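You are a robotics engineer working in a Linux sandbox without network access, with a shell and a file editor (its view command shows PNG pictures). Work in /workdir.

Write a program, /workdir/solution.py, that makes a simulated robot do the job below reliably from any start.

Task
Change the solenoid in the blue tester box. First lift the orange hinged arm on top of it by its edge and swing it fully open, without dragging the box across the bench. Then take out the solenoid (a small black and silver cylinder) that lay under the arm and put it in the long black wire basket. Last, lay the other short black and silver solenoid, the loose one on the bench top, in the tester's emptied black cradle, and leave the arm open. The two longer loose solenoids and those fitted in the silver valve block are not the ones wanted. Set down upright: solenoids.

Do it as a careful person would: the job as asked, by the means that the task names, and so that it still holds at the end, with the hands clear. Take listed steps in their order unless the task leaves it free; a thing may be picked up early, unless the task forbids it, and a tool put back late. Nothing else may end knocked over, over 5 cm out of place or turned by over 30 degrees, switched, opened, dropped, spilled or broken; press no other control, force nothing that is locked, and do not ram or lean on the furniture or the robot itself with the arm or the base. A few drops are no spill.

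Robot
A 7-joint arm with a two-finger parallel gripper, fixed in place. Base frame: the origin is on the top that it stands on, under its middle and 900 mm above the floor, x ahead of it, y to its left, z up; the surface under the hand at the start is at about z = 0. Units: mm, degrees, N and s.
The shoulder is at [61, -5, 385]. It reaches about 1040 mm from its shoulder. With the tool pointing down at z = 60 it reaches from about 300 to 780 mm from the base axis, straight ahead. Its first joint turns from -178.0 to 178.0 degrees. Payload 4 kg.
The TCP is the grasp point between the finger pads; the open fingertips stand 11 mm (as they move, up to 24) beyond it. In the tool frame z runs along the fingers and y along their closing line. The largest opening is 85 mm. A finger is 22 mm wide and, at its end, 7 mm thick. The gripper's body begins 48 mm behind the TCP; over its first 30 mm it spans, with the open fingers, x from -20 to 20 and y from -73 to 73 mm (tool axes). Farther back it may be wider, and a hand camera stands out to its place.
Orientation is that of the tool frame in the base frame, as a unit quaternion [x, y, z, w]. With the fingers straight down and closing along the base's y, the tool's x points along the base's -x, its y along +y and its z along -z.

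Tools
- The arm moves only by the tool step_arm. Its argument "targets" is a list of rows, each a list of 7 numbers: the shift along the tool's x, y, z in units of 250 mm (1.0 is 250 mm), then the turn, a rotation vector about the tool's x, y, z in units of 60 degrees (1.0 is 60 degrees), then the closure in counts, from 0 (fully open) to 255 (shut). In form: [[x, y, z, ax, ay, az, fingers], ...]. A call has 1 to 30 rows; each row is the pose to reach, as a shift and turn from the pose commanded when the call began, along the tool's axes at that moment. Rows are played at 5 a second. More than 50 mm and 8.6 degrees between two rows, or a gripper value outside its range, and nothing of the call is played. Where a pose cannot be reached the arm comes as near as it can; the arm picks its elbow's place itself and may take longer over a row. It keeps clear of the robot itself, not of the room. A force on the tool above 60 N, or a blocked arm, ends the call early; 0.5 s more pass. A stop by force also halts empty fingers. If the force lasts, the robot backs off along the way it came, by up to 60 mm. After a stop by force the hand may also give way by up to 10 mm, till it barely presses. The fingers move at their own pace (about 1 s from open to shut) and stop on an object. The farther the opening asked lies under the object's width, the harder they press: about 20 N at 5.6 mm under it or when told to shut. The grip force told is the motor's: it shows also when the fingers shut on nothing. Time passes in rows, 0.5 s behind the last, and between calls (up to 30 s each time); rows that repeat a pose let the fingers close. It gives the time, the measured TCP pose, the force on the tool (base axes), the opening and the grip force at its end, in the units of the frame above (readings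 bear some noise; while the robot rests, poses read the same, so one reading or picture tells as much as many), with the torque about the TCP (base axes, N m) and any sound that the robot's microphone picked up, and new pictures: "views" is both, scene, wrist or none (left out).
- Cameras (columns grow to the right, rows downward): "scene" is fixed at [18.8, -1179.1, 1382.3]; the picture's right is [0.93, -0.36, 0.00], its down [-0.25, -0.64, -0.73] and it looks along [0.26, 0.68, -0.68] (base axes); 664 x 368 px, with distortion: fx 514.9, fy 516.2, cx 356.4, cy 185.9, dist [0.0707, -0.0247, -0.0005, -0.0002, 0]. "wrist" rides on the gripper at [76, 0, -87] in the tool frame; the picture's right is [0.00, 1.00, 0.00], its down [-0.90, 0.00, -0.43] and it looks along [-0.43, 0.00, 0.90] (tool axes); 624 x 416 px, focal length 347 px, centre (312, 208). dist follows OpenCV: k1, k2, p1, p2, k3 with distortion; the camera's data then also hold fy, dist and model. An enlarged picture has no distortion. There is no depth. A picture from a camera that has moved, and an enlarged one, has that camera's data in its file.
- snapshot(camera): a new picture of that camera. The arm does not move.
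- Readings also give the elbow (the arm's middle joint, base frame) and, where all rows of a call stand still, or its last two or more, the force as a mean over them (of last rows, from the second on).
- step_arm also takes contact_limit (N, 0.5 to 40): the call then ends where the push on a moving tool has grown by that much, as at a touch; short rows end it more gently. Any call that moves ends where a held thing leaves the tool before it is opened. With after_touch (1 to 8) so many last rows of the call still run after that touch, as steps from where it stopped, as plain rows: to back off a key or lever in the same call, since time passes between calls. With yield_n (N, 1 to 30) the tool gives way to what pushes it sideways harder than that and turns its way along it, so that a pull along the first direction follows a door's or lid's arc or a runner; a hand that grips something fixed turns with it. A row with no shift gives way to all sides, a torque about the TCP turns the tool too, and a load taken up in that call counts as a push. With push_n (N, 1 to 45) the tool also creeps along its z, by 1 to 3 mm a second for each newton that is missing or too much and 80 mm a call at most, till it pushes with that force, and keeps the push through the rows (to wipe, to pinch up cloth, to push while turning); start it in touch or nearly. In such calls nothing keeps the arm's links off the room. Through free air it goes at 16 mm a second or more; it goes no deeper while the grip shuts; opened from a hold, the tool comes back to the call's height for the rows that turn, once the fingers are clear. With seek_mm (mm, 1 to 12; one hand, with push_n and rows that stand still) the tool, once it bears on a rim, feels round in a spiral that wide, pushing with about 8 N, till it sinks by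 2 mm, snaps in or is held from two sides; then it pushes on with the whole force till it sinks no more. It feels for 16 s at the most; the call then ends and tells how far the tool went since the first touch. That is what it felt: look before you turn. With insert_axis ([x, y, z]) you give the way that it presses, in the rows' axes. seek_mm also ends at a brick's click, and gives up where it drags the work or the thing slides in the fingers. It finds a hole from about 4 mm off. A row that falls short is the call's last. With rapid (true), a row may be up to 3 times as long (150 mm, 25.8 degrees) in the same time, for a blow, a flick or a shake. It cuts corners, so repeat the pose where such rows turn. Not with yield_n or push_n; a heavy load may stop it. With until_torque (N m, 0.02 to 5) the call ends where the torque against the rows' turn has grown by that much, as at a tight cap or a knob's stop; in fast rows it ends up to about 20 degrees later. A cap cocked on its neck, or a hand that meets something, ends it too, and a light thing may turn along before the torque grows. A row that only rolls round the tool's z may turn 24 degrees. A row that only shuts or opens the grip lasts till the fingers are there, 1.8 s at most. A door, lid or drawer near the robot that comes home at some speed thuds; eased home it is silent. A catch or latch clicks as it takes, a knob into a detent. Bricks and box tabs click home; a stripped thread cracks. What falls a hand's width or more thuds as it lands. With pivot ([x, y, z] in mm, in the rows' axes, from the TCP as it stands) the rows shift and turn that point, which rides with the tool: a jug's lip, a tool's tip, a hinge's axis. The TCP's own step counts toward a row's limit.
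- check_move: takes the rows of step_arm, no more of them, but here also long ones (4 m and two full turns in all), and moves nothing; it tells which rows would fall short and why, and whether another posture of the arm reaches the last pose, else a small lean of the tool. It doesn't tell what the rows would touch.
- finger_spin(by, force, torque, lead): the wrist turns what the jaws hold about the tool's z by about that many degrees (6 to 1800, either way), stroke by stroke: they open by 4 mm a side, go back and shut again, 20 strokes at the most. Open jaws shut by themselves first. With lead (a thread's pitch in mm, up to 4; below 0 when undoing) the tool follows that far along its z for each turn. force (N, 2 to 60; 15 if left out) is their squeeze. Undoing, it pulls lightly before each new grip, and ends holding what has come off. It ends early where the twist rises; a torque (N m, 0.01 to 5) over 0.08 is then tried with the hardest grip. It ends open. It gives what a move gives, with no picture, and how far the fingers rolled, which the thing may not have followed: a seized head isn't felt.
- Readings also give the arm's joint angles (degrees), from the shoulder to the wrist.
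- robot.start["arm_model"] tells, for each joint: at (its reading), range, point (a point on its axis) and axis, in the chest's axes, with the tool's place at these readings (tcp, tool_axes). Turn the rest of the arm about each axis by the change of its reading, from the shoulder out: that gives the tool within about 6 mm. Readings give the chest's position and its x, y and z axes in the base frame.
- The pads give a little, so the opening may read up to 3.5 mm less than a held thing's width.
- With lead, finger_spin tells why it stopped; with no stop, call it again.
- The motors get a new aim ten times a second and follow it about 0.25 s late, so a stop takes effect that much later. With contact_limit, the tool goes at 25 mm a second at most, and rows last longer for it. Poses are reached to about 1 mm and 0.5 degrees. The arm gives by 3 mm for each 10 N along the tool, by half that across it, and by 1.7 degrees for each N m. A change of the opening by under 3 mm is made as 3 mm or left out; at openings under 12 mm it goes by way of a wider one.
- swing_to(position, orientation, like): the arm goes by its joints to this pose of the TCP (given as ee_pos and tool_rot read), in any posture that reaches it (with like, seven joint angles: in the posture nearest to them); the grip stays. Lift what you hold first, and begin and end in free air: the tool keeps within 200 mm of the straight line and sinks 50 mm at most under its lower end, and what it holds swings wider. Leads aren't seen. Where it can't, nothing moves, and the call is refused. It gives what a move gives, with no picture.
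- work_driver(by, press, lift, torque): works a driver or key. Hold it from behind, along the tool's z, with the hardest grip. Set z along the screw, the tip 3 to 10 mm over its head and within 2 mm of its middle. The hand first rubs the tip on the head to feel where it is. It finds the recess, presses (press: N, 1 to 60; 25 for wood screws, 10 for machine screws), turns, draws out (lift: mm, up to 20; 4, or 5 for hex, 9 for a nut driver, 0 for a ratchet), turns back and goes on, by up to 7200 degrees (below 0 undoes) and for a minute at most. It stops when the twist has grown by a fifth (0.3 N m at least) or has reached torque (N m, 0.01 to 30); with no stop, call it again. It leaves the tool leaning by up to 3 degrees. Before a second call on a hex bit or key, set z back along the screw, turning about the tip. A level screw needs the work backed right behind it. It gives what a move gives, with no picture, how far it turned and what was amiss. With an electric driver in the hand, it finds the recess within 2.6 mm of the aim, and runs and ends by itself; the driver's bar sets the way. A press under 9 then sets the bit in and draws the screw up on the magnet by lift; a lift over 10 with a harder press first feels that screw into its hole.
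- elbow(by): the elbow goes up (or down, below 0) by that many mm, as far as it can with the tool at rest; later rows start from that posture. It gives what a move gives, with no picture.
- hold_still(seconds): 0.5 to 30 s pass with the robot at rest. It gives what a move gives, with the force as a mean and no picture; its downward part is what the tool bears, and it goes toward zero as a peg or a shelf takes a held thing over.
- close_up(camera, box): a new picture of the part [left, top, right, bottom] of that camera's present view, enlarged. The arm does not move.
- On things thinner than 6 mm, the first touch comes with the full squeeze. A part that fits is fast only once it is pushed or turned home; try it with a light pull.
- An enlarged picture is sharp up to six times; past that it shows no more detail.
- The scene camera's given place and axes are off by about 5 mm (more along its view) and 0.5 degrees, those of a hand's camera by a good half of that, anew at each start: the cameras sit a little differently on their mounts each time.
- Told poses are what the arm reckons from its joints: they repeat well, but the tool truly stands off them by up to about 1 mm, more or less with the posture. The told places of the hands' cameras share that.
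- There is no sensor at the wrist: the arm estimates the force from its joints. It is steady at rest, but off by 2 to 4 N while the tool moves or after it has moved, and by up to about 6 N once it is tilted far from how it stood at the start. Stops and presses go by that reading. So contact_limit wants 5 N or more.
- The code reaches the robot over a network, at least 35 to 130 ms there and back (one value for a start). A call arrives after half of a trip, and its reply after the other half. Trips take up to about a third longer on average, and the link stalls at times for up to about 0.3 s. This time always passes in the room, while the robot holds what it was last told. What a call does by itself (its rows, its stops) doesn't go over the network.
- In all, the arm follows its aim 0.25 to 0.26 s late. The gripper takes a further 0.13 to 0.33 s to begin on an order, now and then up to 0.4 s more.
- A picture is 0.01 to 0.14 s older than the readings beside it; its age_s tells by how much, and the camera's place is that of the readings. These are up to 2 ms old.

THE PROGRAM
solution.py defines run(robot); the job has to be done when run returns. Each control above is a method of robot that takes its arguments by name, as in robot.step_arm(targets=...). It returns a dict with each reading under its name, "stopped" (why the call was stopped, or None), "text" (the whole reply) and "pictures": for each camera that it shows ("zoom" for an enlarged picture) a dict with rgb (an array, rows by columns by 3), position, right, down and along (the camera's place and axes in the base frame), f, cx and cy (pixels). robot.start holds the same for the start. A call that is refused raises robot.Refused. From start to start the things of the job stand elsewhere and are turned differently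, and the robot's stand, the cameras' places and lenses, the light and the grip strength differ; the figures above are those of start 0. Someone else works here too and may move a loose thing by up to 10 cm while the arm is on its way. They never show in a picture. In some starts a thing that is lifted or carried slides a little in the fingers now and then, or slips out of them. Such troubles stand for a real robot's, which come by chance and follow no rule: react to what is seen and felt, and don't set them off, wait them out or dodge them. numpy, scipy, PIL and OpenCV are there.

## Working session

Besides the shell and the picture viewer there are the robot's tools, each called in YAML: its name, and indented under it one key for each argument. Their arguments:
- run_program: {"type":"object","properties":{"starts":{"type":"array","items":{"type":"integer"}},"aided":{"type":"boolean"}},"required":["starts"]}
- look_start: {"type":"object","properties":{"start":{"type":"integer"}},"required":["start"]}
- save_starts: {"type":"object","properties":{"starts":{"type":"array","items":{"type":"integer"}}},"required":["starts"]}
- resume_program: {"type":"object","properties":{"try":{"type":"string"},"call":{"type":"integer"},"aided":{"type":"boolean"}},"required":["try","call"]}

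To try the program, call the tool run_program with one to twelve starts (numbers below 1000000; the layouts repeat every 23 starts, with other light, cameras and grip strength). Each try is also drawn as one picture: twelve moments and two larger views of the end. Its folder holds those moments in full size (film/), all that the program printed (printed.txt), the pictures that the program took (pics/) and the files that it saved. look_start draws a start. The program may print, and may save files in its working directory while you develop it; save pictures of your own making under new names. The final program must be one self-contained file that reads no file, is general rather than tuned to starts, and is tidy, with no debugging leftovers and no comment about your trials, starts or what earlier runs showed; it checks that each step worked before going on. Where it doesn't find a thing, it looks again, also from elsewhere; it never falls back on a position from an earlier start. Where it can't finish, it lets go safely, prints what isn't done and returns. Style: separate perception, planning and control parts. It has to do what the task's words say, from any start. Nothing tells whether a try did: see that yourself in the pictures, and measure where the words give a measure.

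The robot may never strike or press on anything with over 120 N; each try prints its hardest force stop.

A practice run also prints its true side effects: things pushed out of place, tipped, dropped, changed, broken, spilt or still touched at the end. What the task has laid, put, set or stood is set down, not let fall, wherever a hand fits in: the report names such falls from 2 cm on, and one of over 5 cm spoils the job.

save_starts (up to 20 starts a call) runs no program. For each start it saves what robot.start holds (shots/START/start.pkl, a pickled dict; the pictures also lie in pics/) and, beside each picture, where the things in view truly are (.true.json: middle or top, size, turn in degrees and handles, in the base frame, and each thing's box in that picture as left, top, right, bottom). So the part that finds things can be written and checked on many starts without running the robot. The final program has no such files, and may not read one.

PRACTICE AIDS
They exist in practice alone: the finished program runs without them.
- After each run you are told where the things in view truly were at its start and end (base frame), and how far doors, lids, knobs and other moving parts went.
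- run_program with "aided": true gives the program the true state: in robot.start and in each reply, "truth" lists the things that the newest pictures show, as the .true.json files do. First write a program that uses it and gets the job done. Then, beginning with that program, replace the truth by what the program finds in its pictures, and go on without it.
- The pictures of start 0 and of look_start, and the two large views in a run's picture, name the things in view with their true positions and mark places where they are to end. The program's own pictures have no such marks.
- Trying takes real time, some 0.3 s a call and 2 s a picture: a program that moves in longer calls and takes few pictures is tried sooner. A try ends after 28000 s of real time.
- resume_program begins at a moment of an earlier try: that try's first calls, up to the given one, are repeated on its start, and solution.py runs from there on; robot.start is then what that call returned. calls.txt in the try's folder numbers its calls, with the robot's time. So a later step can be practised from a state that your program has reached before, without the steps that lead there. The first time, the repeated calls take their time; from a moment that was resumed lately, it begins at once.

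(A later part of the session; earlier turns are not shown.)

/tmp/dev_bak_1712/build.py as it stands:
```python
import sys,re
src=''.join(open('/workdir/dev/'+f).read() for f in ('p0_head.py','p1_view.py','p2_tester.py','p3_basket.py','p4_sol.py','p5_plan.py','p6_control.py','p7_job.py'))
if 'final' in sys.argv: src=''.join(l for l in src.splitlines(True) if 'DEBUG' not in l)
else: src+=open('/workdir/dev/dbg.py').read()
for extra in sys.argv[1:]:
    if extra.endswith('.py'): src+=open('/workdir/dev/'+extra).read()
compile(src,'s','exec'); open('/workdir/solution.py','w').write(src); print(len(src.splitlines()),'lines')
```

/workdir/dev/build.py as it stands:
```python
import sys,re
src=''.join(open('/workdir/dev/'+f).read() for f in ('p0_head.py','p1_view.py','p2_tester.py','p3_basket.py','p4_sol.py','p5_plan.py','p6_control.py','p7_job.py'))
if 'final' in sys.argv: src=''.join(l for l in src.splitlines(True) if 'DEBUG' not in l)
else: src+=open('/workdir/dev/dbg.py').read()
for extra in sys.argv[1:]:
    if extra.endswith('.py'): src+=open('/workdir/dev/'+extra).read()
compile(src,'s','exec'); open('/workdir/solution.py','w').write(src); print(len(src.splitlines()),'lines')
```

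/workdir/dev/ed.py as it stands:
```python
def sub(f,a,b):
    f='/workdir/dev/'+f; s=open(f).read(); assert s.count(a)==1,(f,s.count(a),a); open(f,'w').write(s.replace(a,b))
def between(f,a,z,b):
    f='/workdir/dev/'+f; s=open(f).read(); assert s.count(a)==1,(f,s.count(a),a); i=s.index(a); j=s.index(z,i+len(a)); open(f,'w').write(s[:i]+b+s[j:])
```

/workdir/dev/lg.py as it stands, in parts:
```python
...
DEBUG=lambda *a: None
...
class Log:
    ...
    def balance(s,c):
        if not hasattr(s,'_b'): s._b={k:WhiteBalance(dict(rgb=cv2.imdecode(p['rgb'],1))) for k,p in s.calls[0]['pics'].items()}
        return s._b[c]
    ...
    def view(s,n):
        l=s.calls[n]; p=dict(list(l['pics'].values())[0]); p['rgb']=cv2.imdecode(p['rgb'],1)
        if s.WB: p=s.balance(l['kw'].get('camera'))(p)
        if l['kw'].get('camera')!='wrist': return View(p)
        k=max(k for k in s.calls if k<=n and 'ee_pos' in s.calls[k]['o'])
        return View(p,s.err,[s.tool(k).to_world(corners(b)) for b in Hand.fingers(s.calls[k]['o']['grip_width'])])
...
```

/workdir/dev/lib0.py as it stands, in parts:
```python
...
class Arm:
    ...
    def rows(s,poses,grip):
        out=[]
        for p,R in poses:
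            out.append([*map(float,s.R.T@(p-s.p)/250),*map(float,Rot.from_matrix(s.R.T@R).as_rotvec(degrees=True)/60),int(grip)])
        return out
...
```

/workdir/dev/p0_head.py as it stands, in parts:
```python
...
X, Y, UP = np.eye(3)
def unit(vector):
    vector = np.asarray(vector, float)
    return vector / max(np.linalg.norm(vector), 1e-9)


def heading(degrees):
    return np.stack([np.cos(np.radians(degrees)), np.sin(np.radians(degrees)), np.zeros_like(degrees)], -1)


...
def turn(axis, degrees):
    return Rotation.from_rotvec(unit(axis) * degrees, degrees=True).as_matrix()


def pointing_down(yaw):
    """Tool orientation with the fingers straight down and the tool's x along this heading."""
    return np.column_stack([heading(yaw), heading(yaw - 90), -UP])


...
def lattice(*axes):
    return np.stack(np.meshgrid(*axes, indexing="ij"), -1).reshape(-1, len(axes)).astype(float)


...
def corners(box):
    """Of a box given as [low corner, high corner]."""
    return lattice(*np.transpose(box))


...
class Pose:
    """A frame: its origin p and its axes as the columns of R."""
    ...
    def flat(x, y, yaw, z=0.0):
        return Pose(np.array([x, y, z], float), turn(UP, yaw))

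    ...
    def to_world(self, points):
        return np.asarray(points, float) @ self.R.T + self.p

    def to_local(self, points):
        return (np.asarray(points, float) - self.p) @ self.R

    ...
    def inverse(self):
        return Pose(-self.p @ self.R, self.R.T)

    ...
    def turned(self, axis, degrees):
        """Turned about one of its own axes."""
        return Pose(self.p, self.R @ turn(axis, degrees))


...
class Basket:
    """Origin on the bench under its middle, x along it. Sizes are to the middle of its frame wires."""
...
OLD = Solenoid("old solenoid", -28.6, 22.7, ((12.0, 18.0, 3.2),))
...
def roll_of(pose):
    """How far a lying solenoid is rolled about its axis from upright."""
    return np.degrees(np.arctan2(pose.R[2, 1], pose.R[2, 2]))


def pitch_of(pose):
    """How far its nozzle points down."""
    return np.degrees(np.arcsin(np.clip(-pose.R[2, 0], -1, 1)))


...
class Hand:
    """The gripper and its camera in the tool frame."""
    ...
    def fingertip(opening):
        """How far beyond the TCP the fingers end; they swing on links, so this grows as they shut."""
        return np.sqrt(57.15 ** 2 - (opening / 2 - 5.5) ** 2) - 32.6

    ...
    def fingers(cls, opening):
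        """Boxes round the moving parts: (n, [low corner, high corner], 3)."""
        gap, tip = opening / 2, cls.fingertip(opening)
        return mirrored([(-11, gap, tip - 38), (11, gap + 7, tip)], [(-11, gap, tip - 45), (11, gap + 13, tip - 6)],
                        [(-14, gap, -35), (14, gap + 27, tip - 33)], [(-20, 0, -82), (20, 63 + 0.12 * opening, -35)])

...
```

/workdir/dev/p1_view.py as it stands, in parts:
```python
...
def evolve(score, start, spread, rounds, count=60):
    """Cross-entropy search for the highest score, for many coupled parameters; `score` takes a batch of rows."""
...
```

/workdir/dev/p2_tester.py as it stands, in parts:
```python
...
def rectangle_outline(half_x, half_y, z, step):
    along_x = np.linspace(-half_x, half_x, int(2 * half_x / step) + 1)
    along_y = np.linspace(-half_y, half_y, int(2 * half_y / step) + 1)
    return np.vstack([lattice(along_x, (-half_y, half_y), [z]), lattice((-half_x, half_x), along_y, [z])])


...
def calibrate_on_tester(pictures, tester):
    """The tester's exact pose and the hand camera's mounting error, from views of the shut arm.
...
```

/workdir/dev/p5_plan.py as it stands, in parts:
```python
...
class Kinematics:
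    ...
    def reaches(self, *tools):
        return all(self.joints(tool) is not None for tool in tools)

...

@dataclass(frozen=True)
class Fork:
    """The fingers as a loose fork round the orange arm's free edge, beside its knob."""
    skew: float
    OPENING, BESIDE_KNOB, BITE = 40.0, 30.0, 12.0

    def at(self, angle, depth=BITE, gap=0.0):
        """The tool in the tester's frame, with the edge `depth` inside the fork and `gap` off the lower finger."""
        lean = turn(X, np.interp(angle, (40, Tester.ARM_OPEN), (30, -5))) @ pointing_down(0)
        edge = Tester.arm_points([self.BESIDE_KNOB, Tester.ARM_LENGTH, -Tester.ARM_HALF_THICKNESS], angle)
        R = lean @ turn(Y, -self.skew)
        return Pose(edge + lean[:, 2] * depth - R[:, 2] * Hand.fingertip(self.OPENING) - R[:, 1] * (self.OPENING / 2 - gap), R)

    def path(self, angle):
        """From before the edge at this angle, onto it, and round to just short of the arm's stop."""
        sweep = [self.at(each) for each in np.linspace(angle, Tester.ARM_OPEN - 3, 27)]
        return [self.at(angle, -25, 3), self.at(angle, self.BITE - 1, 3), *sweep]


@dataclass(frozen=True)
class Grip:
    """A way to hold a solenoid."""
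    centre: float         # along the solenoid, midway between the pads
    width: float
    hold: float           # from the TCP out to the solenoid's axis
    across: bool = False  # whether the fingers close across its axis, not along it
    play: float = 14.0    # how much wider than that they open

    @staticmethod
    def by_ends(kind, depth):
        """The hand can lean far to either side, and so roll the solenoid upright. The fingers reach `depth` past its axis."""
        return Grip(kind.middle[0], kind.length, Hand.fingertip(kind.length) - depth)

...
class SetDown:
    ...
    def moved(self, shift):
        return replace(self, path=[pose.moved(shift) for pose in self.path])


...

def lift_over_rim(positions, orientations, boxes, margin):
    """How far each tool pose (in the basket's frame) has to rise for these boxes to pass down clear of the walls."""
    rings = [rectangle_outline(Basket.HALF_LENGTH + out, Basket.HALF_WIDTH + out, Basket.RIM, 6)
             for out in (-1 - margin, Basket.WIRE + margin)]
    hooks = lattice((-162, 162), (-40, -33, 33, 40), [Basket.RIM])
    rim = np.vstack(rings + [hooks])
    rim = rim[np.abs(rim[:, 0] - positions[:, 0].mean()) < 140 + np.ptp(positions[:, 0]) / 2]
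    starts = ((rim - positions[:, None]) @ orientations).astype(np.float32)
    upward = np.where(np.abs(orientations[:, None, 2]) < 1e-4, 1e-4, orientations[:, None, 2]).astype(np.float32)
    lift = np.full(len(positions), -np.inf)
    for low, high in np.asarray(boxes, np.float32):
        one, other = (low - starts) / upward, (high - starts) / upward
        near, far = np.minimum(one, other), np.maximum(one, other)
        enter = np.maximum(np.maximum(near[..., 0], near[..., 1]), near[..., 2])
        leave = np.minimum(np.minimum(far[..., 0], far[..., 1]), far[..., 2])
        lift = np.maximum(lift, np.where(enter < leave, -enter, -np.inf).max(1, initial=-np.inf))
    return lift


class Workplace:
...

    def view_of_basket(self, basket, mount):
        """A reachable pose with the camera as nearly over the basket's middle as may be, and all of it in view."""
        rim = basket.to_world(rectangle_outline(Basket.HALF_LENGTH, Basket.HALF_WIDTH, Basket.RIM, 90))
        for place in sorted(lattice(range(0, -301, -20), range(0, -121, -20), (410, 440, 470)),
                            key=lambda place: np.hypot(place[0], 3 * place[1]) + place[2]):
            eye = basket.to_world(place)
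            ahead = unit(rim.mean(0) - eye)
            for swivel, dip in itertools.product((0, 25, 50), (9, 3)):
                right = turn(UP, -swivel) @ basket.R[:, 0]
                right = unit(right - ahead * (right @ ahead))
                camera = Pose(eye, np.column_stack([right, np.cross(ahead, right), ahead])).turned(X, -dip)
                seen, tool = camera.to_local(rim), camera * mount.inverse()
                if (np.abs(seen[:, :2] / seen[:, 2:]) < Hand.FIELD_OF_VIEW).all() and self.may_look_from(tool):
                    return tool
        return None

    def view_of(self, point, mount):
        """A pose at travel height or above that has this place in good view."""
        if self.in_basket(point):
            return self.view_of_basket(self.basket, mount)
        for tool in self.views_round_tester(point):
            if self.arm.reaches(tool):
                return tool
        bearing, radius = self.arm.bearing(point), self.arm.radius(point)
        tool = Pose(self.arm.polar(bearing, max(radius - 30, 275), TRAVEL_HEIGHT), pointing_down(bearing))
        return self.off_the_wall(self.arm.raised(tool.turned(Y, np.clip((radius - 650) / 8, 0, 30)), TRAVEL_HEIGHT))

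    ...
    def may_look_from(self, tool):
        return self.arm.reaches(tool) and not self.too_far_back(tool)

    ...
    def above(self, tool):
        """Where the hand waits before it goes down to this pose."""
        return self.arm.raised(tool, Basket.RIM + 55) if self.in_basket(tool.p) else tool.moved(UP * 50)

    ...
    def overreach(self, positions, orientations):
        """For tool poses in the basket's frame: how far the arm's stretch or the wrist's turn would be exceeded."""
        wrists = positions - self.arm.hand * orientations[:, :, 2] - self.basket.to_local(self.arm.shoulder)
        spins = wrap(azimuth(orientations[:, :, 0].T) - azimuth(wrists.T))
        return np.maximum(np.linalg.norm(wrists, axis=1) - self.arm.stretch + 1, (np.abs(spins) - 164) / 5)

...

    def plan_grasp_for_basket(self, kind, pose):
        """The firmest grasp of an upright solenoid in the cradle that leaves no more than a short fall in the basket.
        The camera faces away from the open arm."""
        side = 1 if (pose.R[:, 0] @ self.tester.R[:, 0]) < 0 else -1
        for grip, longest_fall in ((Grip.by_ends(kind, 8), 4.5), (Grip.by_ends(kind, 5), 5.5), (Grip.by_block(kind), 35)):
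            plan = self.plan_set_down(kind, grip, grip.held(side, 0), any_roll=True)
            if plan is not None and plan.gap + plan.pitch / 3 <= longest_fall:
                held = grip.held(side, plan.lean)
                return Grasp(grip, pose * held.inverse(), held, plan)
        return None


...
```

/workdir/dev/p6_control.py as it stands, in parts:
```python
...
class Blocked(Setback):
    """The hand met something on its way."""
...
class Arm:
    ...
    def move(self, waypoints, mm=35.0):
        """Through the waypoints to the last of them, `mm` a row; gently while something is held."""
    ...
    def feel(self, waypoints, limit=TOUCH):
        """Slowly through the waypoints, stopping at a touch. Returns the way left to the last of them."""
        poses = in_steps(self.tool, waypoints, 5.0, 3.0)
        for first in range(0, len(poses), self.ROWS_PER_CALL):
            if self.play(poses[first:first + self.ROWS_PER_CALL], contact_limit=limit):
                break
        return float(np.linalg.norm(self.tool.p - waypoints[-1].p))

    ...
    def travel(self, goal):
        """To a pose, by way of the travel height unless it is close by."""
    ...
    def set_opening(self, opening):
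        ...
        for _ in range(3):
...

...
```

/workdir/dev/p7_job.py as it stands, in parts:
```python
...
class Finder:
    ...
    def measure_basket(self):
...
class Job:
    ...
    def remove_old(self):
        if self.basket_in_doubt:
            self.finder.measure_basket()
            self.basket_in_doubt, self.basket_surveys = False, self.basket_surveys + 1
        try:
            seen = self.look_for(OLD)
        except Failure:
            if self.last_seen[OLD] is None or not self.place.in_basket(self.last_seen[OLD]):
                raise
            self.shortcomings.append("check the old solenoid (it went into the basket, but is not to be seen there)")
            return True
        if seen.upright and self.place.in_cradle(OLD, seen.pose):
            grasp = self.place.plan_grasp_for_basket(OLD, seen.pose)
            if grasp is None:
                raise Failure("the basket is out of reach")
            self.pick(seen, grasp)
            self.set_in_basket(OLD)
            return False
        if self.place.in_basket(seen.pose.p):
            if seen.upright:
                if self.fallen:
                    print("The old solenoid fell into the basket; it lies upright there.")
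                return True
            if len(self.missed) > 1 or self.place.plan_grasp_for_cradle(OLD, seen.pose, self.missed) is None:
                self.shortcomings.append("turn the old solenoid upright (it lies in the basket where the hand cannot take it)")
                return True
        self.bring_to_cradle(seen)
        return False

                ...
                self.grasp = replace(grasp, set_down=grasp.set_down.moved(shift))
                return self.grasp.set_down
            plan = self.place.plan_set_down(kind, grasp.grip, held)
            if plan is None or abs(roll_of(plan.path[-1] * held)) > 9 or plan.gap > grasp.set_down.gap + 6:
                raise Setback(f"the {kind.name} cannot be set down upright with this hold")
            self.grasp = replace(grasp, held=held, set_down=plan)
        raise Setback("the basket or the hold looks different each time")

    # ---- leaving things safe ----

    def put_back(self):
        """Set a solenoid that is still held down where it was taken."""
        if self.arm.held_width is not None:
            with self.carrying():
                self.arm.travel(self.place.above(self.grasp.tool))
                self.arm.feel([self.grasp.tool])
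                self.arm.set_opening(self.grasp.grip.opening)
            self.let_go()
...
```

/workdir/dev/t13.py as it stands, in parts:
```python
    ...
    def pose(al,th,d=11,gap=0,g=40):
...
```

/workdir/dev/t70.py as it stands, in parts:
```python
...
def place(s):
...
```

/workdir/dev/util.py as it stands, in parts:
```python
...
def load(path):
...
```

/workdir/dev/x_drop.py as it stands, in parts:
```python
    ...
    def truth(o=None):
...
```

View /workdir/m.png

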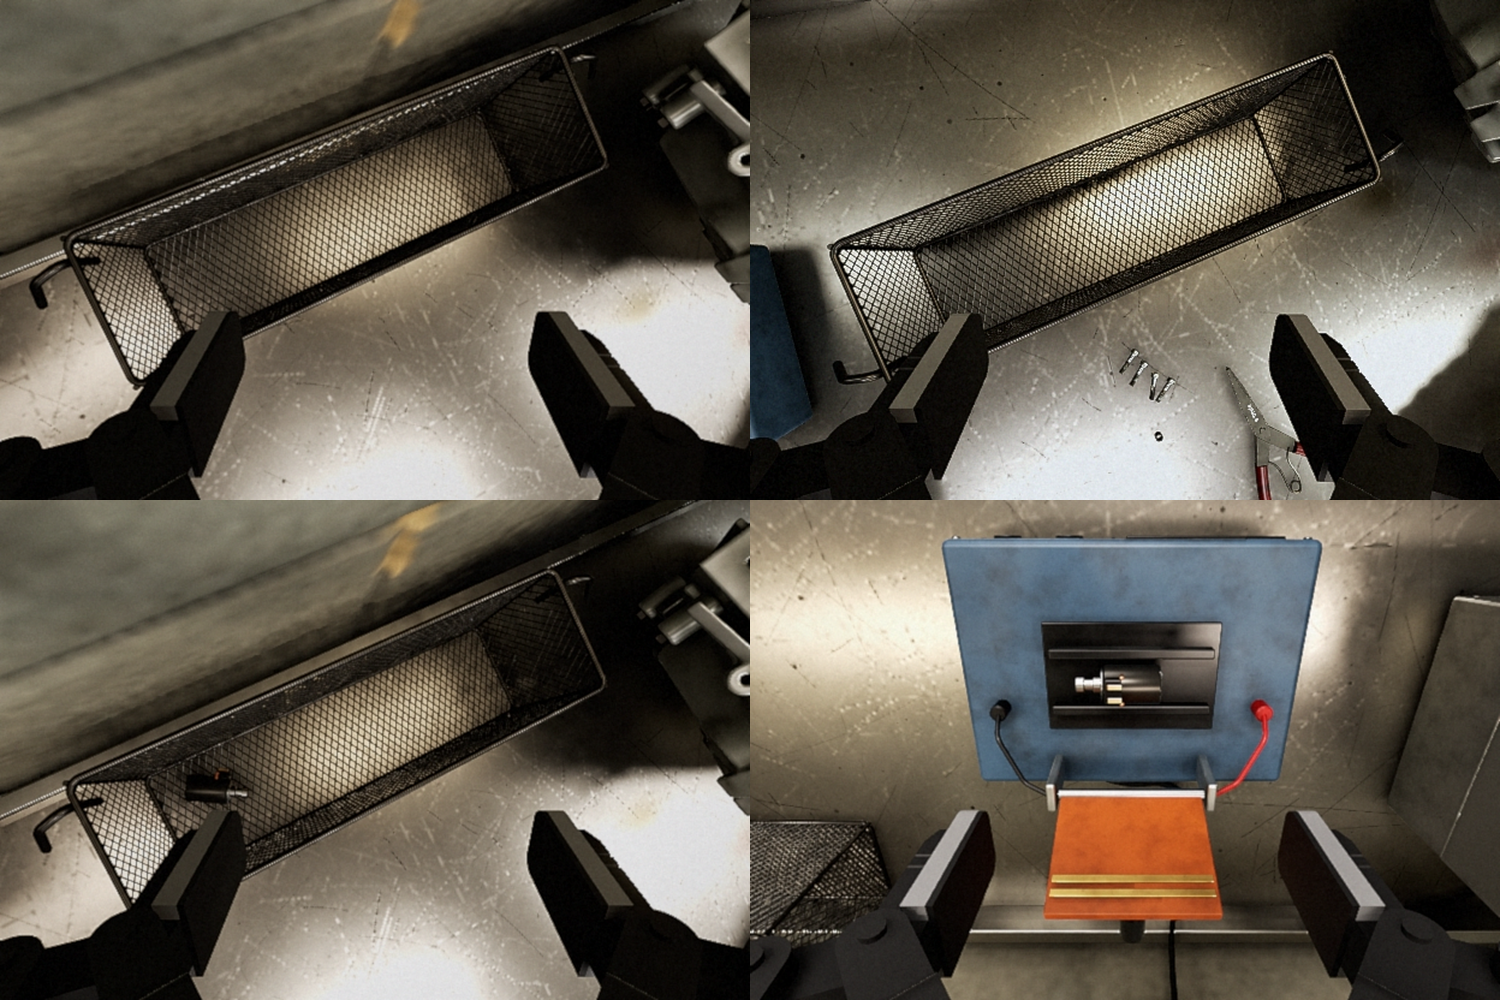

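```bash
cd /workdir/dev; cat > t80.py <<'E'
from t70 import *
C=pickle.load(open('/tmp/inb.pkl','rb'))
def real():
    out=[]
    for run,n,p,b,t in C:
        l=Pose(*b).inverse()*Pose(*p)
        if abs(roll_of(l))>14: out.append((run,n,l.to_world(OLD.middle).round(),round(l.yaw),round(roll_of(l)),round(pitch_of(l))))
    return out
def stroke_search(W,pose,opening,side,finger,angle,kind=OLD,rounds=12,n=100,lean0=0):
    """pose in basket frame"""
    level=Pose.flat(*pose.p[:2],pose.yaw,Basket.FLOOR+12); travel=np.radians(angle)*12   # can's travel along its y
    gap,tip=opening/2,Hand.fingertip(opening)
    ys=np.linspace(-7,7,5) if opening==0 else finger*np.linspace(gap,gap+7,3)
    face=lattice(np.linspace(-11,11,9),ys,[tip]); centre=face.mean(0)
    boxes=Hand.boxes(opening); fingers=np.vstack([corners(b) for b in Hand.fingers(opening)[[0,1,4,5]]])
    def judge(rows):
        R=Rotation.from_euler('ZYX',rows[:,:3],degrees=True).as_matrix()@pointing_down(90*side)
        pts=(face-centre)@R.transpose(0,2,1)@level.R+np.c_[rows[:,3:5],np.zeros(len(rows))][:,None]
        ex=[];off=[];P=[]
        for s in (-.5,.5):
            y=pts[...,1]+s*travel
            rise=np.where((pts[...,0]>kind.back+1)&(np.abs(y)<12),np.sqrt(np.maximum(144-y*y,0))-pts[...,2],-9)
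            k=rise.argmax(1); i=np.arange(len(rows)); off.append(np.abs(y[i,k]))
            c=level.to_world(np.c_[rows[:,3],rows[:,4]+travel*(.5+2*s),rise[i,k]-0.5]); p=c-R@centre; P.append(p)
            wall=(np.abs((fingers@R.transpose(0,2,1)+p[:,None])[...,:2])-(Basket.HALF_LENGTH-2,Basket.HALF_WIDTH-2)).max((1,2))
            low=Basket.FLOOR+2-((fingers@R.transpose(0,2,1))[...,2].min(1)+p[:,2])
            ex+=[np.minimum(lift_over_rim(p,R,boxes,1.5),30),W.overreach(p,R),low,np.where(rise[i,k]<0,9,off[-1]-7)]
        ex+=[pts[...,0].max(1)+7.5, kind.back+3-rows[:,3]-8, np.abs(rows[:,1:3]).max(1)-30]
        return np.array(ex),P,R
    row,v=evolve(lambda r:-judge(r)[0].max(0),(0,0,lean0,-20,0),(8,8,10,3,3),rounds,n)
    return v,row,judge(row[None])[0][:,0]
def best(W,l,angle):
    res=[]
    for opening in (0,50,85):
        for side in (1,-1):
            finger=1 if (pointing_down(90*side)@Y)[0]<0 else -1
            v,row,ex=stroke_search(W,l,opening,side,finger,angle)
            res.append((v,opening,side,row,ex))
            if v>0: return res[-1]
    return max(res,key=lambda r:r[0])
def case(s,seed):
    W=place(s); r=np.random.default_rng(seed+100*s)
    while True:
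        x=r.choice([r.normal(-125,15),r.uniform(-150,-30)]); y=r.normal(0,18); yaw=r.normal(0,25)+180*(r.random()<0.2)
        roll=r.choice([30,30,60,90,110,110])*r.choice([-1,1])
        l=Pose.flat(x,y,yaw,16.5).moved(3*heading(yaw)).turned(X,roll)
        pts=l.to_world([[OLD.back,0,0],[OLD.FRONT,0,0],[OLD.tip,0,0],[0,0,19]])
        if (np.abs(pts[:,1])+[12,12,5,2]<47).all() and (np.abs(pts[:,0])+5<179).all(): return W,l,(x,y,yaw,roll)
def one(a):
    W,l,c=case(*a); angle=np.clip(c[3],-30,30); out=[]
    for pull in (0,45,100):
        W.basket=place(a[0]).basket; W.basket=W.basket.moved(-pull*W.basket.R[:,0])
        b=best(W,l,angle); out.append(b[0])
        if pull==0: b0=b
        if b[0]>0: out+=[b[0]]*(3-len(out)); break
    return (a[0],*c,*out,b0[1])
if __name__=='__main__':
    for r in real(): print(r)
    t=time.time()
    with mp.Pool(2) as P: R=np.array(P.map(one,[(s,k) for s in range(23) for k in range(4)]))
    print(time.time()-t,(R[:,5:8]>-0.5).mean(0))
    for r in R:
        if r[5]<-.5: print(np.round(r))
    print(np.unique(R[R[:,5]>-.5,8],return_counts=True))
E
export OMP_NUM_THREADS=1 OPENBLAS_NUM_THREADS=1; timeout 550 python t80.py
```

```text
('017_start10', 201, array([-110.,  -32.,   17.]), 1, 29, -1)
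('019_start107', 51, array([-87., -28.,  17.]), 0, 84, 2)
('022_start122', 203, array([-32., -29.,  17.]), -1, 29, -1)
('025_start4', 54, array([-90.,  23.,  20.]), -62, -43, -7)
('025_start4', 57, array([-90.,  24.,  17.]), -62, -77, -1)
('025_start4', 62, array([-98.,  37.,  17.]), -62, -43, 5)
('027_start145', 56, array([ -3., -13.,  17.]), -4, -31, -1)
('027_start145', 57, array([ -3., -13.,  17.]), -4, -30, -1)
('028_start12', 51, array([-106.,  -20.,   18.]), 2, -30, -3)
('028_start12', 65, array([-128.,    2.,   17.]), 1, -102, -2)
('030_start158', 128, array([-90.,  -3.,  17.]), -178, 87, -1)
('038_start1084', 47, array([-99.,   6.,  17.]), -14, 29, 1)
156.4191448688507 [0.4 0.5 0.6]
[   0. -120.  -23.   23.  -30.   -7.   -7.   -7.   85.]
[   1. -142.   10.  -24.  -30.  -30.  -30.  -30.    0.]
[   1. -137.   13.   -8.  110.  -30.   -4.  -30.    0.]
[   1. -116.  -19.  -15. -110.  -14.    3.    3.   85.]
[   2. -120.    5.   25.  -30.   -8.    3.    3.   85.]
[   3. -119.  -18.   -2.   60.  -30.  -30.    0.    0.]
[   3. -125.   -4.  -11. -110.  -30.   -8.   -2.    0.]
[   4. -104.  -18.  -12.   30.   -1.    5.    5.   85.]
[   5. -142.   -5.   18.  -60.  -30.  -30.  -30.    0.]
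[   6. -149.   -2.  -41.  110.  -30.  -30.  -30.    0.]
[   6. -113.  -14.   36.   30.  -30.  -30.  -30.    0.]
[   6.  -44.   17.    6. -110.  -10.   -5.   -0.    0.]
[   6. -140.   -3.   -1.  -30.  -30.  -30.  -30.    0.]
[   7. -136.   27.   19.  110.  -10.  -11.  -10.   85.]
[   8. -112.   20.   16.  -60.  -30.   -2.    4.    0.]
[   8. -136.   16.  -10.  -30.  -30.  -30.   -8.    0.]
[   8. -134.    6.  -38.   30.  -30.  -30.   -5.    0.]
[   8. -129.  -13.    6.  -60.  -30.  -30.  -30.    0.]
[   9. -126.    9.    2.  110.   -3.    1.    1.   85.]
[   9. -121.   15.    4.  110.   -1.    3.    3.   50.]
[  10. -132.   12.    3.   60.   -1.   -4.   -4.   50.]
[  10. -140.   -7.   -1.  -60.  -30.   -8.   -6.    0.]
[  11. -133.    1.  -38. -110.   -5.   -4.   -3.   85.]
[  11. -122.   -5.   39. -110.  -30.   -2.    1.    0.]
[ 11. -61.  -6.  46. -90.  -2.   1.   1.   0.]
[  12. -139.    7.  -23. -110.   -7.  -26.   -7.   85.]
[  12. -126.  -14.   -6.   30.   -4.   -0.    2.   85.]
[  12. -142.   17.  -19.  -90.  -30.  -30.  -30.    0.]
[  13. -131.  -27.   -6. -110.  -30.  -30.  -30.    0.]
[  13. -128.   17.   39.   30.   -5.   -2.    3.   85.]
[  13. -134.    4.  -21.   30.  -30.   -5.   -4.    0.]
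[  14. -130.  -19.   -4.  -30.  -30.  -30.  -30.    0.]
[  14. -126.   10.  -21.  -30.   -6.   -2.   -1.   85.]
[  14. -146.    1.  -73.  -90.  -30.  -10.  -30.    0.]
[  14. -124.   15.   21.   30.   -6.   -2.   -1.   85.]
[  15. -140.   18.    1.   60.  -30.  -30.  -14.    0.]
[ 15. -32. -19.  -7. -60. -21.   3.   3.   0.]
[  16. -144.   24.   24. -110.  -30.  -30.   -8.    0.]
[  16. -133.    7.  -19.  110.   -5.   -6.   -4.   85.]
[  17. -110.    7.  -21.   90.  -30.   -3.    3.    0.]
[  17. -113.  -15.  197. -110.   -6.   -1.    4.   85.]
[  17. -145.  -19.   17.  -30.  -30.  -30.  -30.    0.]
[  17. -104.  -15.    2.  110.  -30.  -30.    1.    0.]
[ 18. -91.   0. -26. -90.  -1.   4.   4.  85.]
[  18. -142.   12.  171.   30.  -18.    4.    4.   85.]
[ 18. -94. -24. -27. -90. -30.  -6.   4.   0.]
[  18. -108.   -4.   12.  -30.  -30.   -2.    3.    0.]
[  19. -147.    9.  -24.   90.  -30.  -30.  -30.    0.]
[  19. -106.    9.   -2. -110.   -1.   -2.   -2.   50.]
[  19. -113.  -17.  -14.  -30.  -30.  -30.  -30.    0.]
[  19. -136.   -2.   19.   30.  -30.  -30.  -30.    0.]
[  21. -146.   15.   32.  110.  -30.  -30.  -30.    0.]
[  21. -128.  -16.   27. -110.  -30.  -12.   -6.    0.]
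[  22. -133.  -20.   13.  -60.  -30.  -30.  -10.    0.]
[  22. -138.    7.   21.   30.  -30.   -8.   -6.   85.]
[  22. -117.   19.  -34.  -30.   -4.    0.    0.   85.]
(array([ 0., 50., 85.]), array([20, 12,  4]))
```

```bash
cd /workdir/dev; python - <<'E'
s=open('t80.py').read()
s=s.replace("boxes=Hand.boxes(opening); fingers=np.vstack([corners(b) for b in Hand.fingers(opening)[[0,1,4,5]]])","boxes=Hand.boxes(opening)[8:]; fingers=np.vstack([corners(b) for b in Hand.fingers(opening)])")
s=s.replace("ex+=[np.minimum(lift_over_rim(p,R,boxes,1.5),30),","ex+=[lift_over_rim(p,R,boxes,1.5)*.5,wall,")
s=s.replace("Basket.HALF_LENGTH-2,Basket.HALF_WIDTH-2","Basket.HALF_LENGTH-2.5,Basket.HALF_WIDTH-2.5")
s=s.replace("row,v=evolve(lambda r:-judge(r)[0].max(0),(0,0,lean0,-20,0),(8,8,10,3,3),rounds,n)\n    return v,row,judge(row[None])[0][:,0]",
"row,v=evolve(lambda r:-np.maximum(judge(r)[0]+.3,0).sum(0),(0,0,lean0,-16,0),(8,8,10,4,4),rounds,n)\n    e=judge(row[None])[0][:,0]; return -e.max(),row,e")
s=s.replace("rounds=12,n=100","rounds=14,n=90").replace("(0,50,85)","(0,60,85)")
s=s.replace("print(np.round(r))","print(np.round(r[:9]),'rim wall reach low off'.split()[int(r[9])%5] if r[9]<10 else r[9])").replace("return (a[0],*c,*out,b0[1])","return (a[0],*c,*out,b0[1],b0[4].argmax())")
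s=s.replace("for r in real(): print(r)","pass")
open('t80.py','w').write(s)
E
export OMP_NUM_THREADS=1 OPENBLAS_NUM_THREADS=1; timeout 550 python t80.py
```

```text
69.2406837940216 [0.7 0.8 0.8]
[   1. -142.   10.  -24.  -30.   -3.   -4.    0.   60.] rim
[   1. -137.   13.   -8.  110.   -3.    0.    0.   60.] rim
[   3. -125.   -4.  -11. -110.   -2.    1.    1.   85.] wall
[   5. -142.   -5.   18.  -60.   -2.    0.    0.   85.] wall
[   6. -149.   -2.  -41.  110.   -9.   -8.   -7.   60.] rim
[   6. -113.  -14.   36.   30.  -15.  -13.   -9.   85.] rim
[   6.  -44.   17.    6. -110.   -5.   -2.   -0.   60.] rim
[   6. -140.   -3.   -1.  -30.  -14.   -8.   -5.   85.] rim
[   7. -136.   27.   19.  110.   -1.    0.    0.   85.] wall
[   8. -112.   20.   16.  -60.   -4.   -0.    0.   60.] rim
[   8. -136.   16.  -10.  -30.  -10.   -5.   -1.   60.] wall
[   8. -134.    6.  -38.   30.   -9.   -4.   -0.   60.] 10.0
[   8. -129.  -13.    6.  -60.  -16.   -5.    0.   85.] 10.0
[  12. -142.   17.  -19.  -90.   -2.   -1.   -1.   85.] wall
[  13. -131.  -27.   -6. -110.   -2.    0.    0.   85.] 10.0
[  13. -128.   17.   39.   30.   -2.    1.    1.   85.] rim
[  13. -134.    4.  -21.   30.   -3.    0.    0.   85.] rim
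[  14. -130.  -19.   -4.  -30.   -2.   -1.   -1.   85.] wall
[  14. -146.    1.  -73.  -90.   -5.   -3.   -3.   85.] rim
[  15. -140.   18.    1.   60.   -3.   -3.    0.   60.] rim
[  16. -144.   24.   24. -110.   -4.   -4.   -1.   85.] rim
[  17. -110.    7.  -21.   90.   -4.    0.    0.   85.] rim
[  17. -113.  -15.  197. -110.   -1.    1.    1.   60.] rim
[  17. -145.  -19.   17.  -30.  -26.  -16.   -8.   85.] rim
[  17. -104.  -15.    2.  110.   -3.    0.    0.   85.] rim
[  18. -142.   12.  171.   30.   -1.    0.    0.   85.] rim
[  19. -147.    9.  -24.   90.   -5.   -5.   -6.   60.] rim
[  19. -113.  -17.  -14.  -30.   -3.   -3.   -3.   60.] reach
[  19. -136.   -2.   19.   30.   -4.   -3.   -3.   85.] rim
[  21. -146.   15.   32.  110.   -4.   -4.   -3.   85.] wall
[  22. -133.  -20.   13.  -60.   -4.    0.    0.   85.] wall
[  22. -138.    7.   21.   30.   -4.   -1.   -1.   85.] wall
(array([ 0., 60., 85.]), array([32, 22,  6]))
```

save_starts:
  starts: [176,178,183,184]

```text
shots/176: start.pkl, pics/000_scene.true.json, pics/000_wrist.true.json
shots/178: start.pkl, pics/000_scene.true.json, pics/000_wrist.true.json
shots/183: start.pkl, pics/000_scene.true.json, pics/000_wrist.true.json
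shots/184: start.pkl, pics/000_scene.true.json, pics/000_wrist.true.json
```

```bash
cd /workdir; for s in 176 178 183 184; do echo $s; grep -n "" runs/042_start$s/calls.txt | sed -n 40,80p | cut -d: -f2 | awk '{printf "%s:%s:%s ", $1,$2,substr($4,1,2)}'; echo; done; cat runs/042_start178/pics/006_zoom.json; echo; ls runs/042_start176/pics/*zoom.png | head -4;  ls runs/042_start183/pics/*zoom.png | head -4;  ls runs/042_start184/pics/*zoom.png | head -4; grep -n "def grasps_in_basket" -B3 -A3 dev/p5_plan.py; grep -n DEBUG dev/p5_plan.py dev/p6_control.py dev/p7_job.py
```

```text
176
40:83.4:sn 41:83.5:cl 42:85.1:st 43:85.1:sn 44:85.2:cl 45:86.4:st 46:88.3:st 47:89.6:st 48:90.8:st 49:93.3:st 50:98.1:st 51:99.2:st 52:99.3:cl 53:101.1:sn 54:101.2:cl 55:102.7:cl 56:104.2:cl 57:105.7:sn 58:105.8:cl 59:107.5:cl 60:109.2:cl 61:110.8:cl 62:112.6:cl 63:114.1:cl 64:115.7:cl 65:117.1:cl 66:118.8:cl 67:120.4:cl 68:121.9:cl 69:123.6:cl 70:125.3:cl 71:131.8:st 72:132.8:st 73:132.8:sn 74:132.9:cl 75:134.2:cl 76:135.7:cl 77:141.9:st 78:144.5:st 79:144.5:cl 80:145.9:sn 
178
40:78.7:st 41:83.4:st 42:86.8:st 43:88.0:st 44:90.5:st 45:95.3:st 46:96.6:st 47:96.7:cl 48:98.1:sn 49:98.2:cl 50:99.8:cl 51:101.0:cl 52:102.5:cl 53:103.9:sn 54:104.1:cl 55:105.8:cl 56:110.3:st 57:110.3:sn 58:110.6:cl 59:117.2:st 60:117.2:cl 61:121.7:st 62:125.6:st 63:130.4:st 64:134.5:st 65:134.6:cl 66:135.9:st 67:138.8:st 68:141.6:st 69:143.5:st 70:146.1:st 71:148.2:st 72:152.2:st 73:152.2:cl 74:158.3:st 75:158.3:cl 76:163.2:st 77:165.1:st 78:166.1:st 79:166.2:cl 80:169.7:st 
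183
40:84.8:st 41:87.5:st 42:92.3:st 43:93.7:st 44:94.7:st 45:94.8:cl 46:96.4:sn 47:96.6:cl 48:98.0:cl 49:99.4:cl 50:100.9:sn 51:101.1:cl 52:103.0:cl 53:104.7:cl 54:106.5:cl 55:108.3:cl 56:110.1:cl 57:111.6:cl 58:113.5:cl 59:115.1:cl 60:116.8:cl 61:118.4:cl 62:119.9:cl 63:121.6:cl 64:127.9:st 65:129.5:st 66:130.6:st 67:130.7:sn 68:130.8:cl 69:132.3:cl 70:133.8:cl 71:135.3:cl 72:136.9:sn 73:137.1:cl 74:138.9:cl 75:140.7:cl 76:142.5:cl 77:144.2:cl 78:145.9:cl 79:147.6:cl 80:149.1:cl 
184
40:82.7:st 41:84.0:st 42:85.0:st 43:87.3:st 44:92.0:st 45:93.6:st 46:93.6:cl 47:95.2:sn 48:95.2:cl 49:96.5:cl 50:97.8:cl 51:99.2:cl 52:100.5:sn 53:100.7:cl 54:102.2:cl 55:103.8:cl 56:105.3:cl 57:107.0:cl 58:108.7:cl 59:110.2:cl 60:112.0:cl 61:113.7:cl 62:122.2:st 63:125.2:st 64:126.1:st 65:130.9:st 66:133.8:st 67:136.6:st 68:138.5:st 69:141.4:st 70:142.8:st 71:144.8:st 72:147.3:st 73:147.4:cl 74:155.9:st 75:160.6:st 76:162.0:st 77:162.9:st 78:167.7:st 79:170.6:st 80:172.3:st 
{"position": [535.6, 106.3, 312.1], "right": [0.9997, -0.0235, 0.0021], "down": [-0.022, -0.8999, 0.4355], "along": [-0.0084, -0.4355, -0.9002], "f": 569.1, "cx": 312.0, "cy": 341.6, "age_s": 0.036}
runs/042_start176/pics/006_zoom.png
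runs/042_start176/pics/009_zoom.png
runs/042_start176/pics/011_zoom.png
runs/042_start176/pics/038_zoom.png
runs/042_start183/pics/006_zoom.png
runs/042_start183/pics/009_zoom.png
runs/042_start183/pics/011_zoom.png
runs/042_start183/pics/038_zoom.png
runs/042_start184/pics/006_zoom.png
runs/042_start184/pics/009_zoom.png
runs/042_start184/pics/011_zoom.png
runs/042_start184/pics/040_zoom.png
432-            tool = Pose(pose.to_world(X * (grip.centre + 0.2 * abs(slant))) - R[:, 2] * grip.hold, R)
433-            yield 2 * abs(slant) + abs(wrap(spin, 180)), Grasp(grip, tool, tool.inverse() * pose)
434-
435:    def grasps_in_basket(self, kind, pose):
436-        """The hand only just fits into the basket, so here each way to take a solenoid is searched for."""
437-        roll = roll_of(pose)
438-        ways = [(0, Grip.by_ends(kind, 3), (-14, -8, -40, -7), (14, 22, 40, 7)),
dev/p5_plan.py:470:        DEBUG('grasp', best_cost, best and best.grip.width, best and self.arm.to_polar(best.tool)[3:])
dev/p5_plan.py:524:        DEBUG('set-down', grip.width, best_row, gap, best_cost)
dev/p6_control.py:60:        if self.reading["stopped"]: DEBUG('stop', self.reading["stopped"][:60], self.tool.p, self.reading["force"])
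dev/p6_control.py:81:                DEBUG('lag', self.tool.p, part[-1].p, self.reading["joint angles"], self.reading["force"])
dev/p6_control.py:87:                DEBUG('short', self.tool.p, part[-1].p, self.reading["joint angles"], self.reading["force"])
dev/p6_control.py:131:            DEBUG('swing refused')
dev/p6_control.py:173:        DEBUG('grip', self.opening, self.reading["grasp_force"])
dev/p7_job.py:34:            DEBUG('tester', tester.p[:2], tester.yaw, error, misfit)
dev/p7_job.py:50:            DEBUG('arm', angle, overlap)
dev/p7_job.py:59:        DEBUG('arm beside', angle, overlap)
dev/p7_job.py:110:        DEBUG('fit', camera, kind.name[:3], radius, seen.pose.p, seen.pose.yaw, pitch_of(seen.pose), roll_of(seen.pose), seen.score)
dev/p7_job.py:156:            DEBUG('sides', len(matchers), seen.pose.p, seen.pose.yaw, pitch_of(seen.pose), roll_of(seen.pose), seen.score)
dev/p7_job.py:186:        DEBUG('confirm', now.pose.p, now.pose.yaw, pitch_of(now.pose), roll_of(now.pose), now.score)
dev/p7_job.py:190:        DEBUG('  joint', now.pose.p, now.pose.yaw, pitch_of(now.pose), roll_of(now.pose), now.score)
dev/p7_job.py:198:        DEBUG('in hand', expected.to_local(seen.pose.p), Rotation.from_matrix(expected.R.T @ seen.pose.R).as_rotvec(degrees=True), seen.score)
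dev/p7_job.py:201:            DEBUG('   rolled', angle_between(rolled.pose.R, expected.R), rolled.score)
dev/p7_job.py:204:        DEBUG('   slid', expected.to_local(slid.p))
dev/p7_job.py:252:                DEBUG('SETBACK', trouble)
dev/p7_job.py:398:            DEBUG('cradle short', short, roll_of(tool * self.grasp.held), self.arm.reading["force"])
dev/p7_job.py:419:                    DEBUG('basket short', short, plan.gap, self.arm.reading["force"])
```

```bash
cd /workdir/dev; python - <<'E'
from ed import sub, between
between('p5_plan.py','''    def view_of_basket(self, basket, mount):''','''    def view_of(self, point, mount):''','''    def views_from(self, basket, places, target, dips, mount):
        """Usable tool poses with the camera at these places of the basket's frame and the target above the fingers."""
        for eye in basket.to_world(places):
            ahead = unit(target - eye)
            for swivel, dip in itertools.product((0, 25, 50), dips):
                right = turn(UP, -swivel) @ basket.R[:, 0]
                right = unit(right - ahead * (right @ ahead))
                tool = Pose(eye, np.column_stack([right, np.cross(ahead, right), ahead])).turned(X, -dip) * mount.inverse()
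                if self.may_look_from(tool):
                    yield tool

    def view_of_basket(self, basket, mount):
        """A reachable pose with the camera as nearly over the basket's middle as may be, and all of it in view."""
        rim = basket.to_world(rectangle_outline(Basket.HALF_LENGTH, Basket.HALF_WIDTH, Basket.RIM, 90))
        places = sorted(lattice(range(0, -301, -20), range(0, -121, -20), (410, 440, 470)),
                        key=lambda place: np.hypot(place[0], 3 * place[1]) + place[2])
        for tool in self.views_from(basket, places, rim.mean(0), (9, 3), mount):
            seen = (tool * mount).to_local(rim)
            if (np.abs(seen[:, :2] / seen[:, 2:]) < Hand.FIELD_OF_VIEW).all():
                return tool
        return None

    def view_into_basket(self, point, mount):
        """A reachable pose with the camera as nearly over this part of the basket's floor as may be."""
        x = np.clip(self.basket.to_local(point)[0], -130, 130)
        places = sorted(lattice(x - np.arange(0, 301, 20), range(0, -61, -20), [370]),
                        key=lambda place: np.hypot(place[0] - x, 4 * place[1]))
        return next(self.views_from(self.basket, places, self.basket.to_world([x, 0, Basket.FLOOR]), [12], mount), None)

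''')
sub('p5_plan.py','''            return self.view_of_basket(self.basket, mount)
        for tool in self.views_round_tester''','''            return self.view_into_basket(point, mount)
        for tool in self.views_round_tester''')
sub('p5_plan.py','''def lift_over_rim(''','''@dataclass(frozen=True)
class Stroke:
    """A fingertip's way over the back of a lying can, which rolls along under it."""
    opening: float
    start: Pose
    end: Pose
    PRESS = 2.5

    @staticmethod
    def tools(kind, level, distance, opening, side, rows):
        """The strokes that roll a can this far along its y, for rows of [twist, tip, lean, place on the can (2)].
        An open hand uses the finger at the -x end of the frame that `level` is given in.

        Returns the tool's origins at the start and the end, its axes, and by how much the contact is amiss."""
        gap, tip = opening / 2, Hand.fingertip(opening)
        inner = gap if opening else -7
        face = lattice(np.linspace(-11, 11, 9), -side * np.linspace(inner, gap + 7, 5), [tip])
        bulge = lattice((-11, 11), -side * np.array([gap if opening else -13, gap + 13]), [tip - 6])
        R = Rotation.from_euler("ZYX", rows[:, :3], degrees=True).as_matrix() @ pointing_down(90 * side)
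        on_can = lambda points: (points - face.mean(0)) @ R.transpose(0, 2, 1) @ level.R + np.pad(rows[:, None, 3:], ((0, 0), (0, 0), (0, 1)))
        x, y, z = np.moveaxis(on_can(face), -1, 0)
        origins, faults = [], [on_can(np.vstack([face, bulge]))[..., 0].max(1) - kind.COPPER_TABS[..., 0].min() + 1]
        for share in (0, 1):
            aside = np.abs(y + distance * (share - 0.5)) + 3 * np.maximum(kind.back + 3 - x, 0)
            heights = np.sqrt(np.maximum(kind.RADIUS ** 2 - aside ** 2, 0)) - np.maximum(aside - kind.RADIUS, 0) - z
            middles = np.column_stack([rows[:, 3], rows[:, 4] + distance * (2 * share - 0.5), heights.max(1)])
            origins.append(level.to_world(middles) - R @ face.mean(0))
            faults.append(aside[np.arange(len(rows)), heights.argmax(1)] - 0.55 * kind.RADIUS)
        return origins, R, faults


def lift_over_rim(''')
sub('p5_plan.py','''    def plan_grasp_for_basket(self, kind, pose):''','''    def plan_stroke(self, kind, pose):
        """The longest stroke towards upright that the basket's walls and the arm's reach allow; None if there is none."""
        local, roll = self.basket.inverse() * pose, roll_of(pose)
        level = Pose.flat(*local.p[:2], local.yaw, Basket.FLOOR + kind.RADIUS)
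        inside = np.array([Basket.HALF_LENGTH, Basket.HALF_WIDTH]) - Basket.WIRE
        best, least_excess = None, 3.0
        for left in np.arange(0, abs(roll) - 14, 30):
            distance = np.radians(roll - np.sign(roll) * left) * kind.RADIUS
            if (np.abs(level.to_world(lattice((kind.back, kind.FRONT), distance + np.sign(roll) * np.array([kind.RADIUS]), [0]))[:, :2]) > inside + 3).any():
                continue
            for opening, side in itertools.product((0, 60, Hand.WIDEST), (1, -1)):
                fingers = np.vstack([corners(box) for box in Hand.fingers(opening)])

                def excess(rows):
                    origins, R, faults = Stroke.tools(kind, level, distance, opening, side, rows)
                    faults = [3 * fault for fault in faults] + [np.abs(rows[:, :3]).max(1) - 30]
                    for p in origins:
                        points = fingers @ R.transpose(0, 2, 1) + p[:, None]
                        faults += [(np.abs(points[..., :2]) - inside).max((1, 2)), Basket.FLOOR + 4 - points[..., 2].min(1),
                                   lift_over_rim(p, R, Hand.boxes(opening)[8:], 1.5) * 0.7, 3 * self.overreach(p, R)]
                    return np.maximum(faults, 0).sum(0)

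                row, value = evolve(lambda rows: -excess(rows) - 0.01 * np.abs(rows[:, :3]).sum(1),
                                    (0, 0, 0, -16, 0), (8, 8, 10, 4, 4), 14, 90)
                DEBUG('  stroke', left, opening, side, row, -value)
                if -value < least_excess:
                    origins, R, _ = Stroke.tools(kind, level, distance, opening, side, row[None])
                    start, end = (self.basket * Pose(p[0], R[0]) for p in origins)
                    if self.arm.reaches(start, end, self.above(start), self.above(end)):
                        best, least_excess = Stroke(opening, start, end), -value
                if least_excess < 0.6:
                    return best
        return best

    def plan_grasp_for_basket(self, kind, pose):''')
sub('p7_job.py','''            if len(self.missed) > 1 or self.place.plan_grasp_for_cradle''','''            stroke = self.place.plan_stroke(OLD, seen.pose)
            if stroke is not None:
                self.roll(stroke)
                return False
            if len(self.missed) > 1 or self.place.plan_grasp_for_cradle''')
sub('p7_job.py','''    # ---- leaving things safe ----
''','''    def roll(self, stroke):
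        start, end = (pose.moved(-stroke.PRESS * UP) for pose in (stroke.start, stroke.end))
        self.arm.set_opening(stroke.opening)
        self.arm.travel(self.place.above(start))
        try:
            short = self.arm.feel([stroke.start.moved(2 * UP)])
            DEBUG('stroke short', short, self.arm.reading["force"], self.arm.opening)
            if short > 5:
                raise Blocked("the hand found no way down into the basket")
            self.arm.move([start], 2)
            DEBUG('pressed', self.arm.tool.p - start.p, self.arm.reading["force"])
            self.arm.move([end], 2.5)
            DEBUG('stroked', self.arm.tool.p - end.p, self.arm.reading["force"], np.linalg.norm(end.p - start.p))
        finally:
            self.arm.move([self.arm.tool.moved(40 * UP), self.place.above(self.arm.tool)], 15)

    # ---- leaving things safe ----
''')
E
cat > res2.py <<'E'

import json as _json, glob as _glob
def _setup(robot):
    """Job state for a resumed try of a run without log; the try is recognised by the tester's and basket's truth."""
    now=robot.start
    T={t['name']:t for t in now.get('truth') or []}
    RUN,S=open('/workdir/dev/which.txt').read().split()
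    start=_pk.load(open(f'/workdir/shots/{S}/start.pkl','rb')); robot.start=start; job=Job(robot); job.arm.reading={**start,**now}
    job.arm.reading=robot.hold_still(seconds=0.5)
    TT={t['name']:t for f in _glob.glob(f'/workdir/shots/{S}/pics/*.true.json') for t in (lambda d: d if isinstance(d,list) else d['things'])(_json.load(open(f)))}
    pics=[]
    for f in sorted(_glob.glob(f'/workdir/runs/{RUN}_start{S}/pics/*_zoom.json'))[:3]:
        p=_json.load(open(f)); p['rgb']=cv2.imread(f[:-5]+'.png')[:,:,::-1].copy(); pics.append(job.arm.balance['wrist'](p))
    t=TT['solenoid tester']; job.place.tester,job.arm.camera_error,mis=calibrate_on_tester(pics,Pose.flat(*t['centre'][:2],t['yaw']))
    DEBUG('tester', job.place.tester.p[:2], job.place.tester.yaw, job.arm.camera_error, mis)
    job.arm.set_opening(85); job.arm.rise(250)
    job.finder.measure_basket(); job.basket_in_doubt=False
    job.last_seen[OLD]=job.place.basket.to_world([-90,0,16]); job.steps=job.steps[1:2]
    return job
def _run(robot):
    job=_setup(robot); job.run()
E
python build.py res2.py; echo 042 184 > which.txt; python -c "
from lg import *
print(pointing_down(90)@Y)"
```

```text
2302 lines
[1. 0. 0.]
```

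resume_program:
  try: "042_start184"
  call: 61
  aided: true

```text
start 184: the program ran to its end; ended at 150 s after 26 calls; force stops 0; side effects: none; picture: runs/044_start184/film.png
truly, at the start (base frame, mm): probe arm middle [456.0, 215.0, 115.0], turned to 0.1 degrees (shut -9.0, open 106.0); spare solenoid middle [444.0, 192.0, 94.0], turned -45.0 degrees; lock-up solenoid middle [335.0, -179.0, 16.0], turned -96.0 degrees; tester cradle top [438.0, 198.0, 79.0], turned -45.0 degrees; solenoid tester middle [438.0, 198.0, 60.0], turned -45.0 degrees; bath lid middle [205.0, 502.0, 205.0], turned -45.0 degrees; ultrasonic bath plug middle [419.0, 632.0, 270.0], turned -45.0 degrees; solenoid tester plug middle [617.0, 434.0, 200.0], turned -45.0 degrees; ultrasonic bath middle [205.0, 502.0, 93.0], turned -45.0 degrees; funnel middle [170.0, 156.0, 63.0], turned -45.0 degrees; ultrasonic bath cord middle [376.0, 615.0, 68.0]; solenoid tester cord middle [558.0, 370.0, 38.0]
truly, at the end (base frame, mm): probe arm middle [494.0, 253.0, 152.0], turned to 106.0 degrees (shut -9.0, open 106.0); spare solenoid middle [764.0, -42.0, 16.0], turned 24.0 degrees; mesh basket top [802.0, -21.0, 5.0], turned 174.0 degrees; lock-up solenoid middle [335.0, -179.0, 16.0], turned -96.0 degrees; tester cradle top [438.0, 198.0, 79.0], turned -45.0 degrees; solenoid tester middle [438.0, 198.0, 60.0], turned -45.0 degrees; mesh basket middle [802.0, -21.0, 72.0], turned 174.0 degrees; valve body bolt middle [637.0, -158.0, 4.0], turned 175.0 degrees; valve body bolt middle [632.0, -173.0, 4.0], turned 178.0 degrees; valve body bolt middle [629.0, -193.0, 4.0], turned -156.0 degrees; valve body bolt middle [631.0, -205.0, 4.0], turned 176.0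 degrees; spacer sleeve middle [588.0, -223.0, 4.0], turned -45.0 degrees; filter cover middle [1130.0, -190.0, 263.0], turned -51.0 degrees; ring pliers middle [617.0, -342.0, 6.0], turned -45.0 degrees; pliers handle middle [641.0, -385.0, 6.0], turned to -0.0 degrees (shut 0.0, open 24.0)
truly, parts that move: probe arm turns from -9 (shut) to 106 (open) degrees: 0.1 at the start, 0.1 to 106 on the way, 106 at the end; pliers handle turns from 0 (shut) to 24 (open) degrees: -0 at the start, -0 to -0 on the way, -0 at the end
Done: the old solenoid is in the basket, the new one in the cradle, and the orange arm is open.
```

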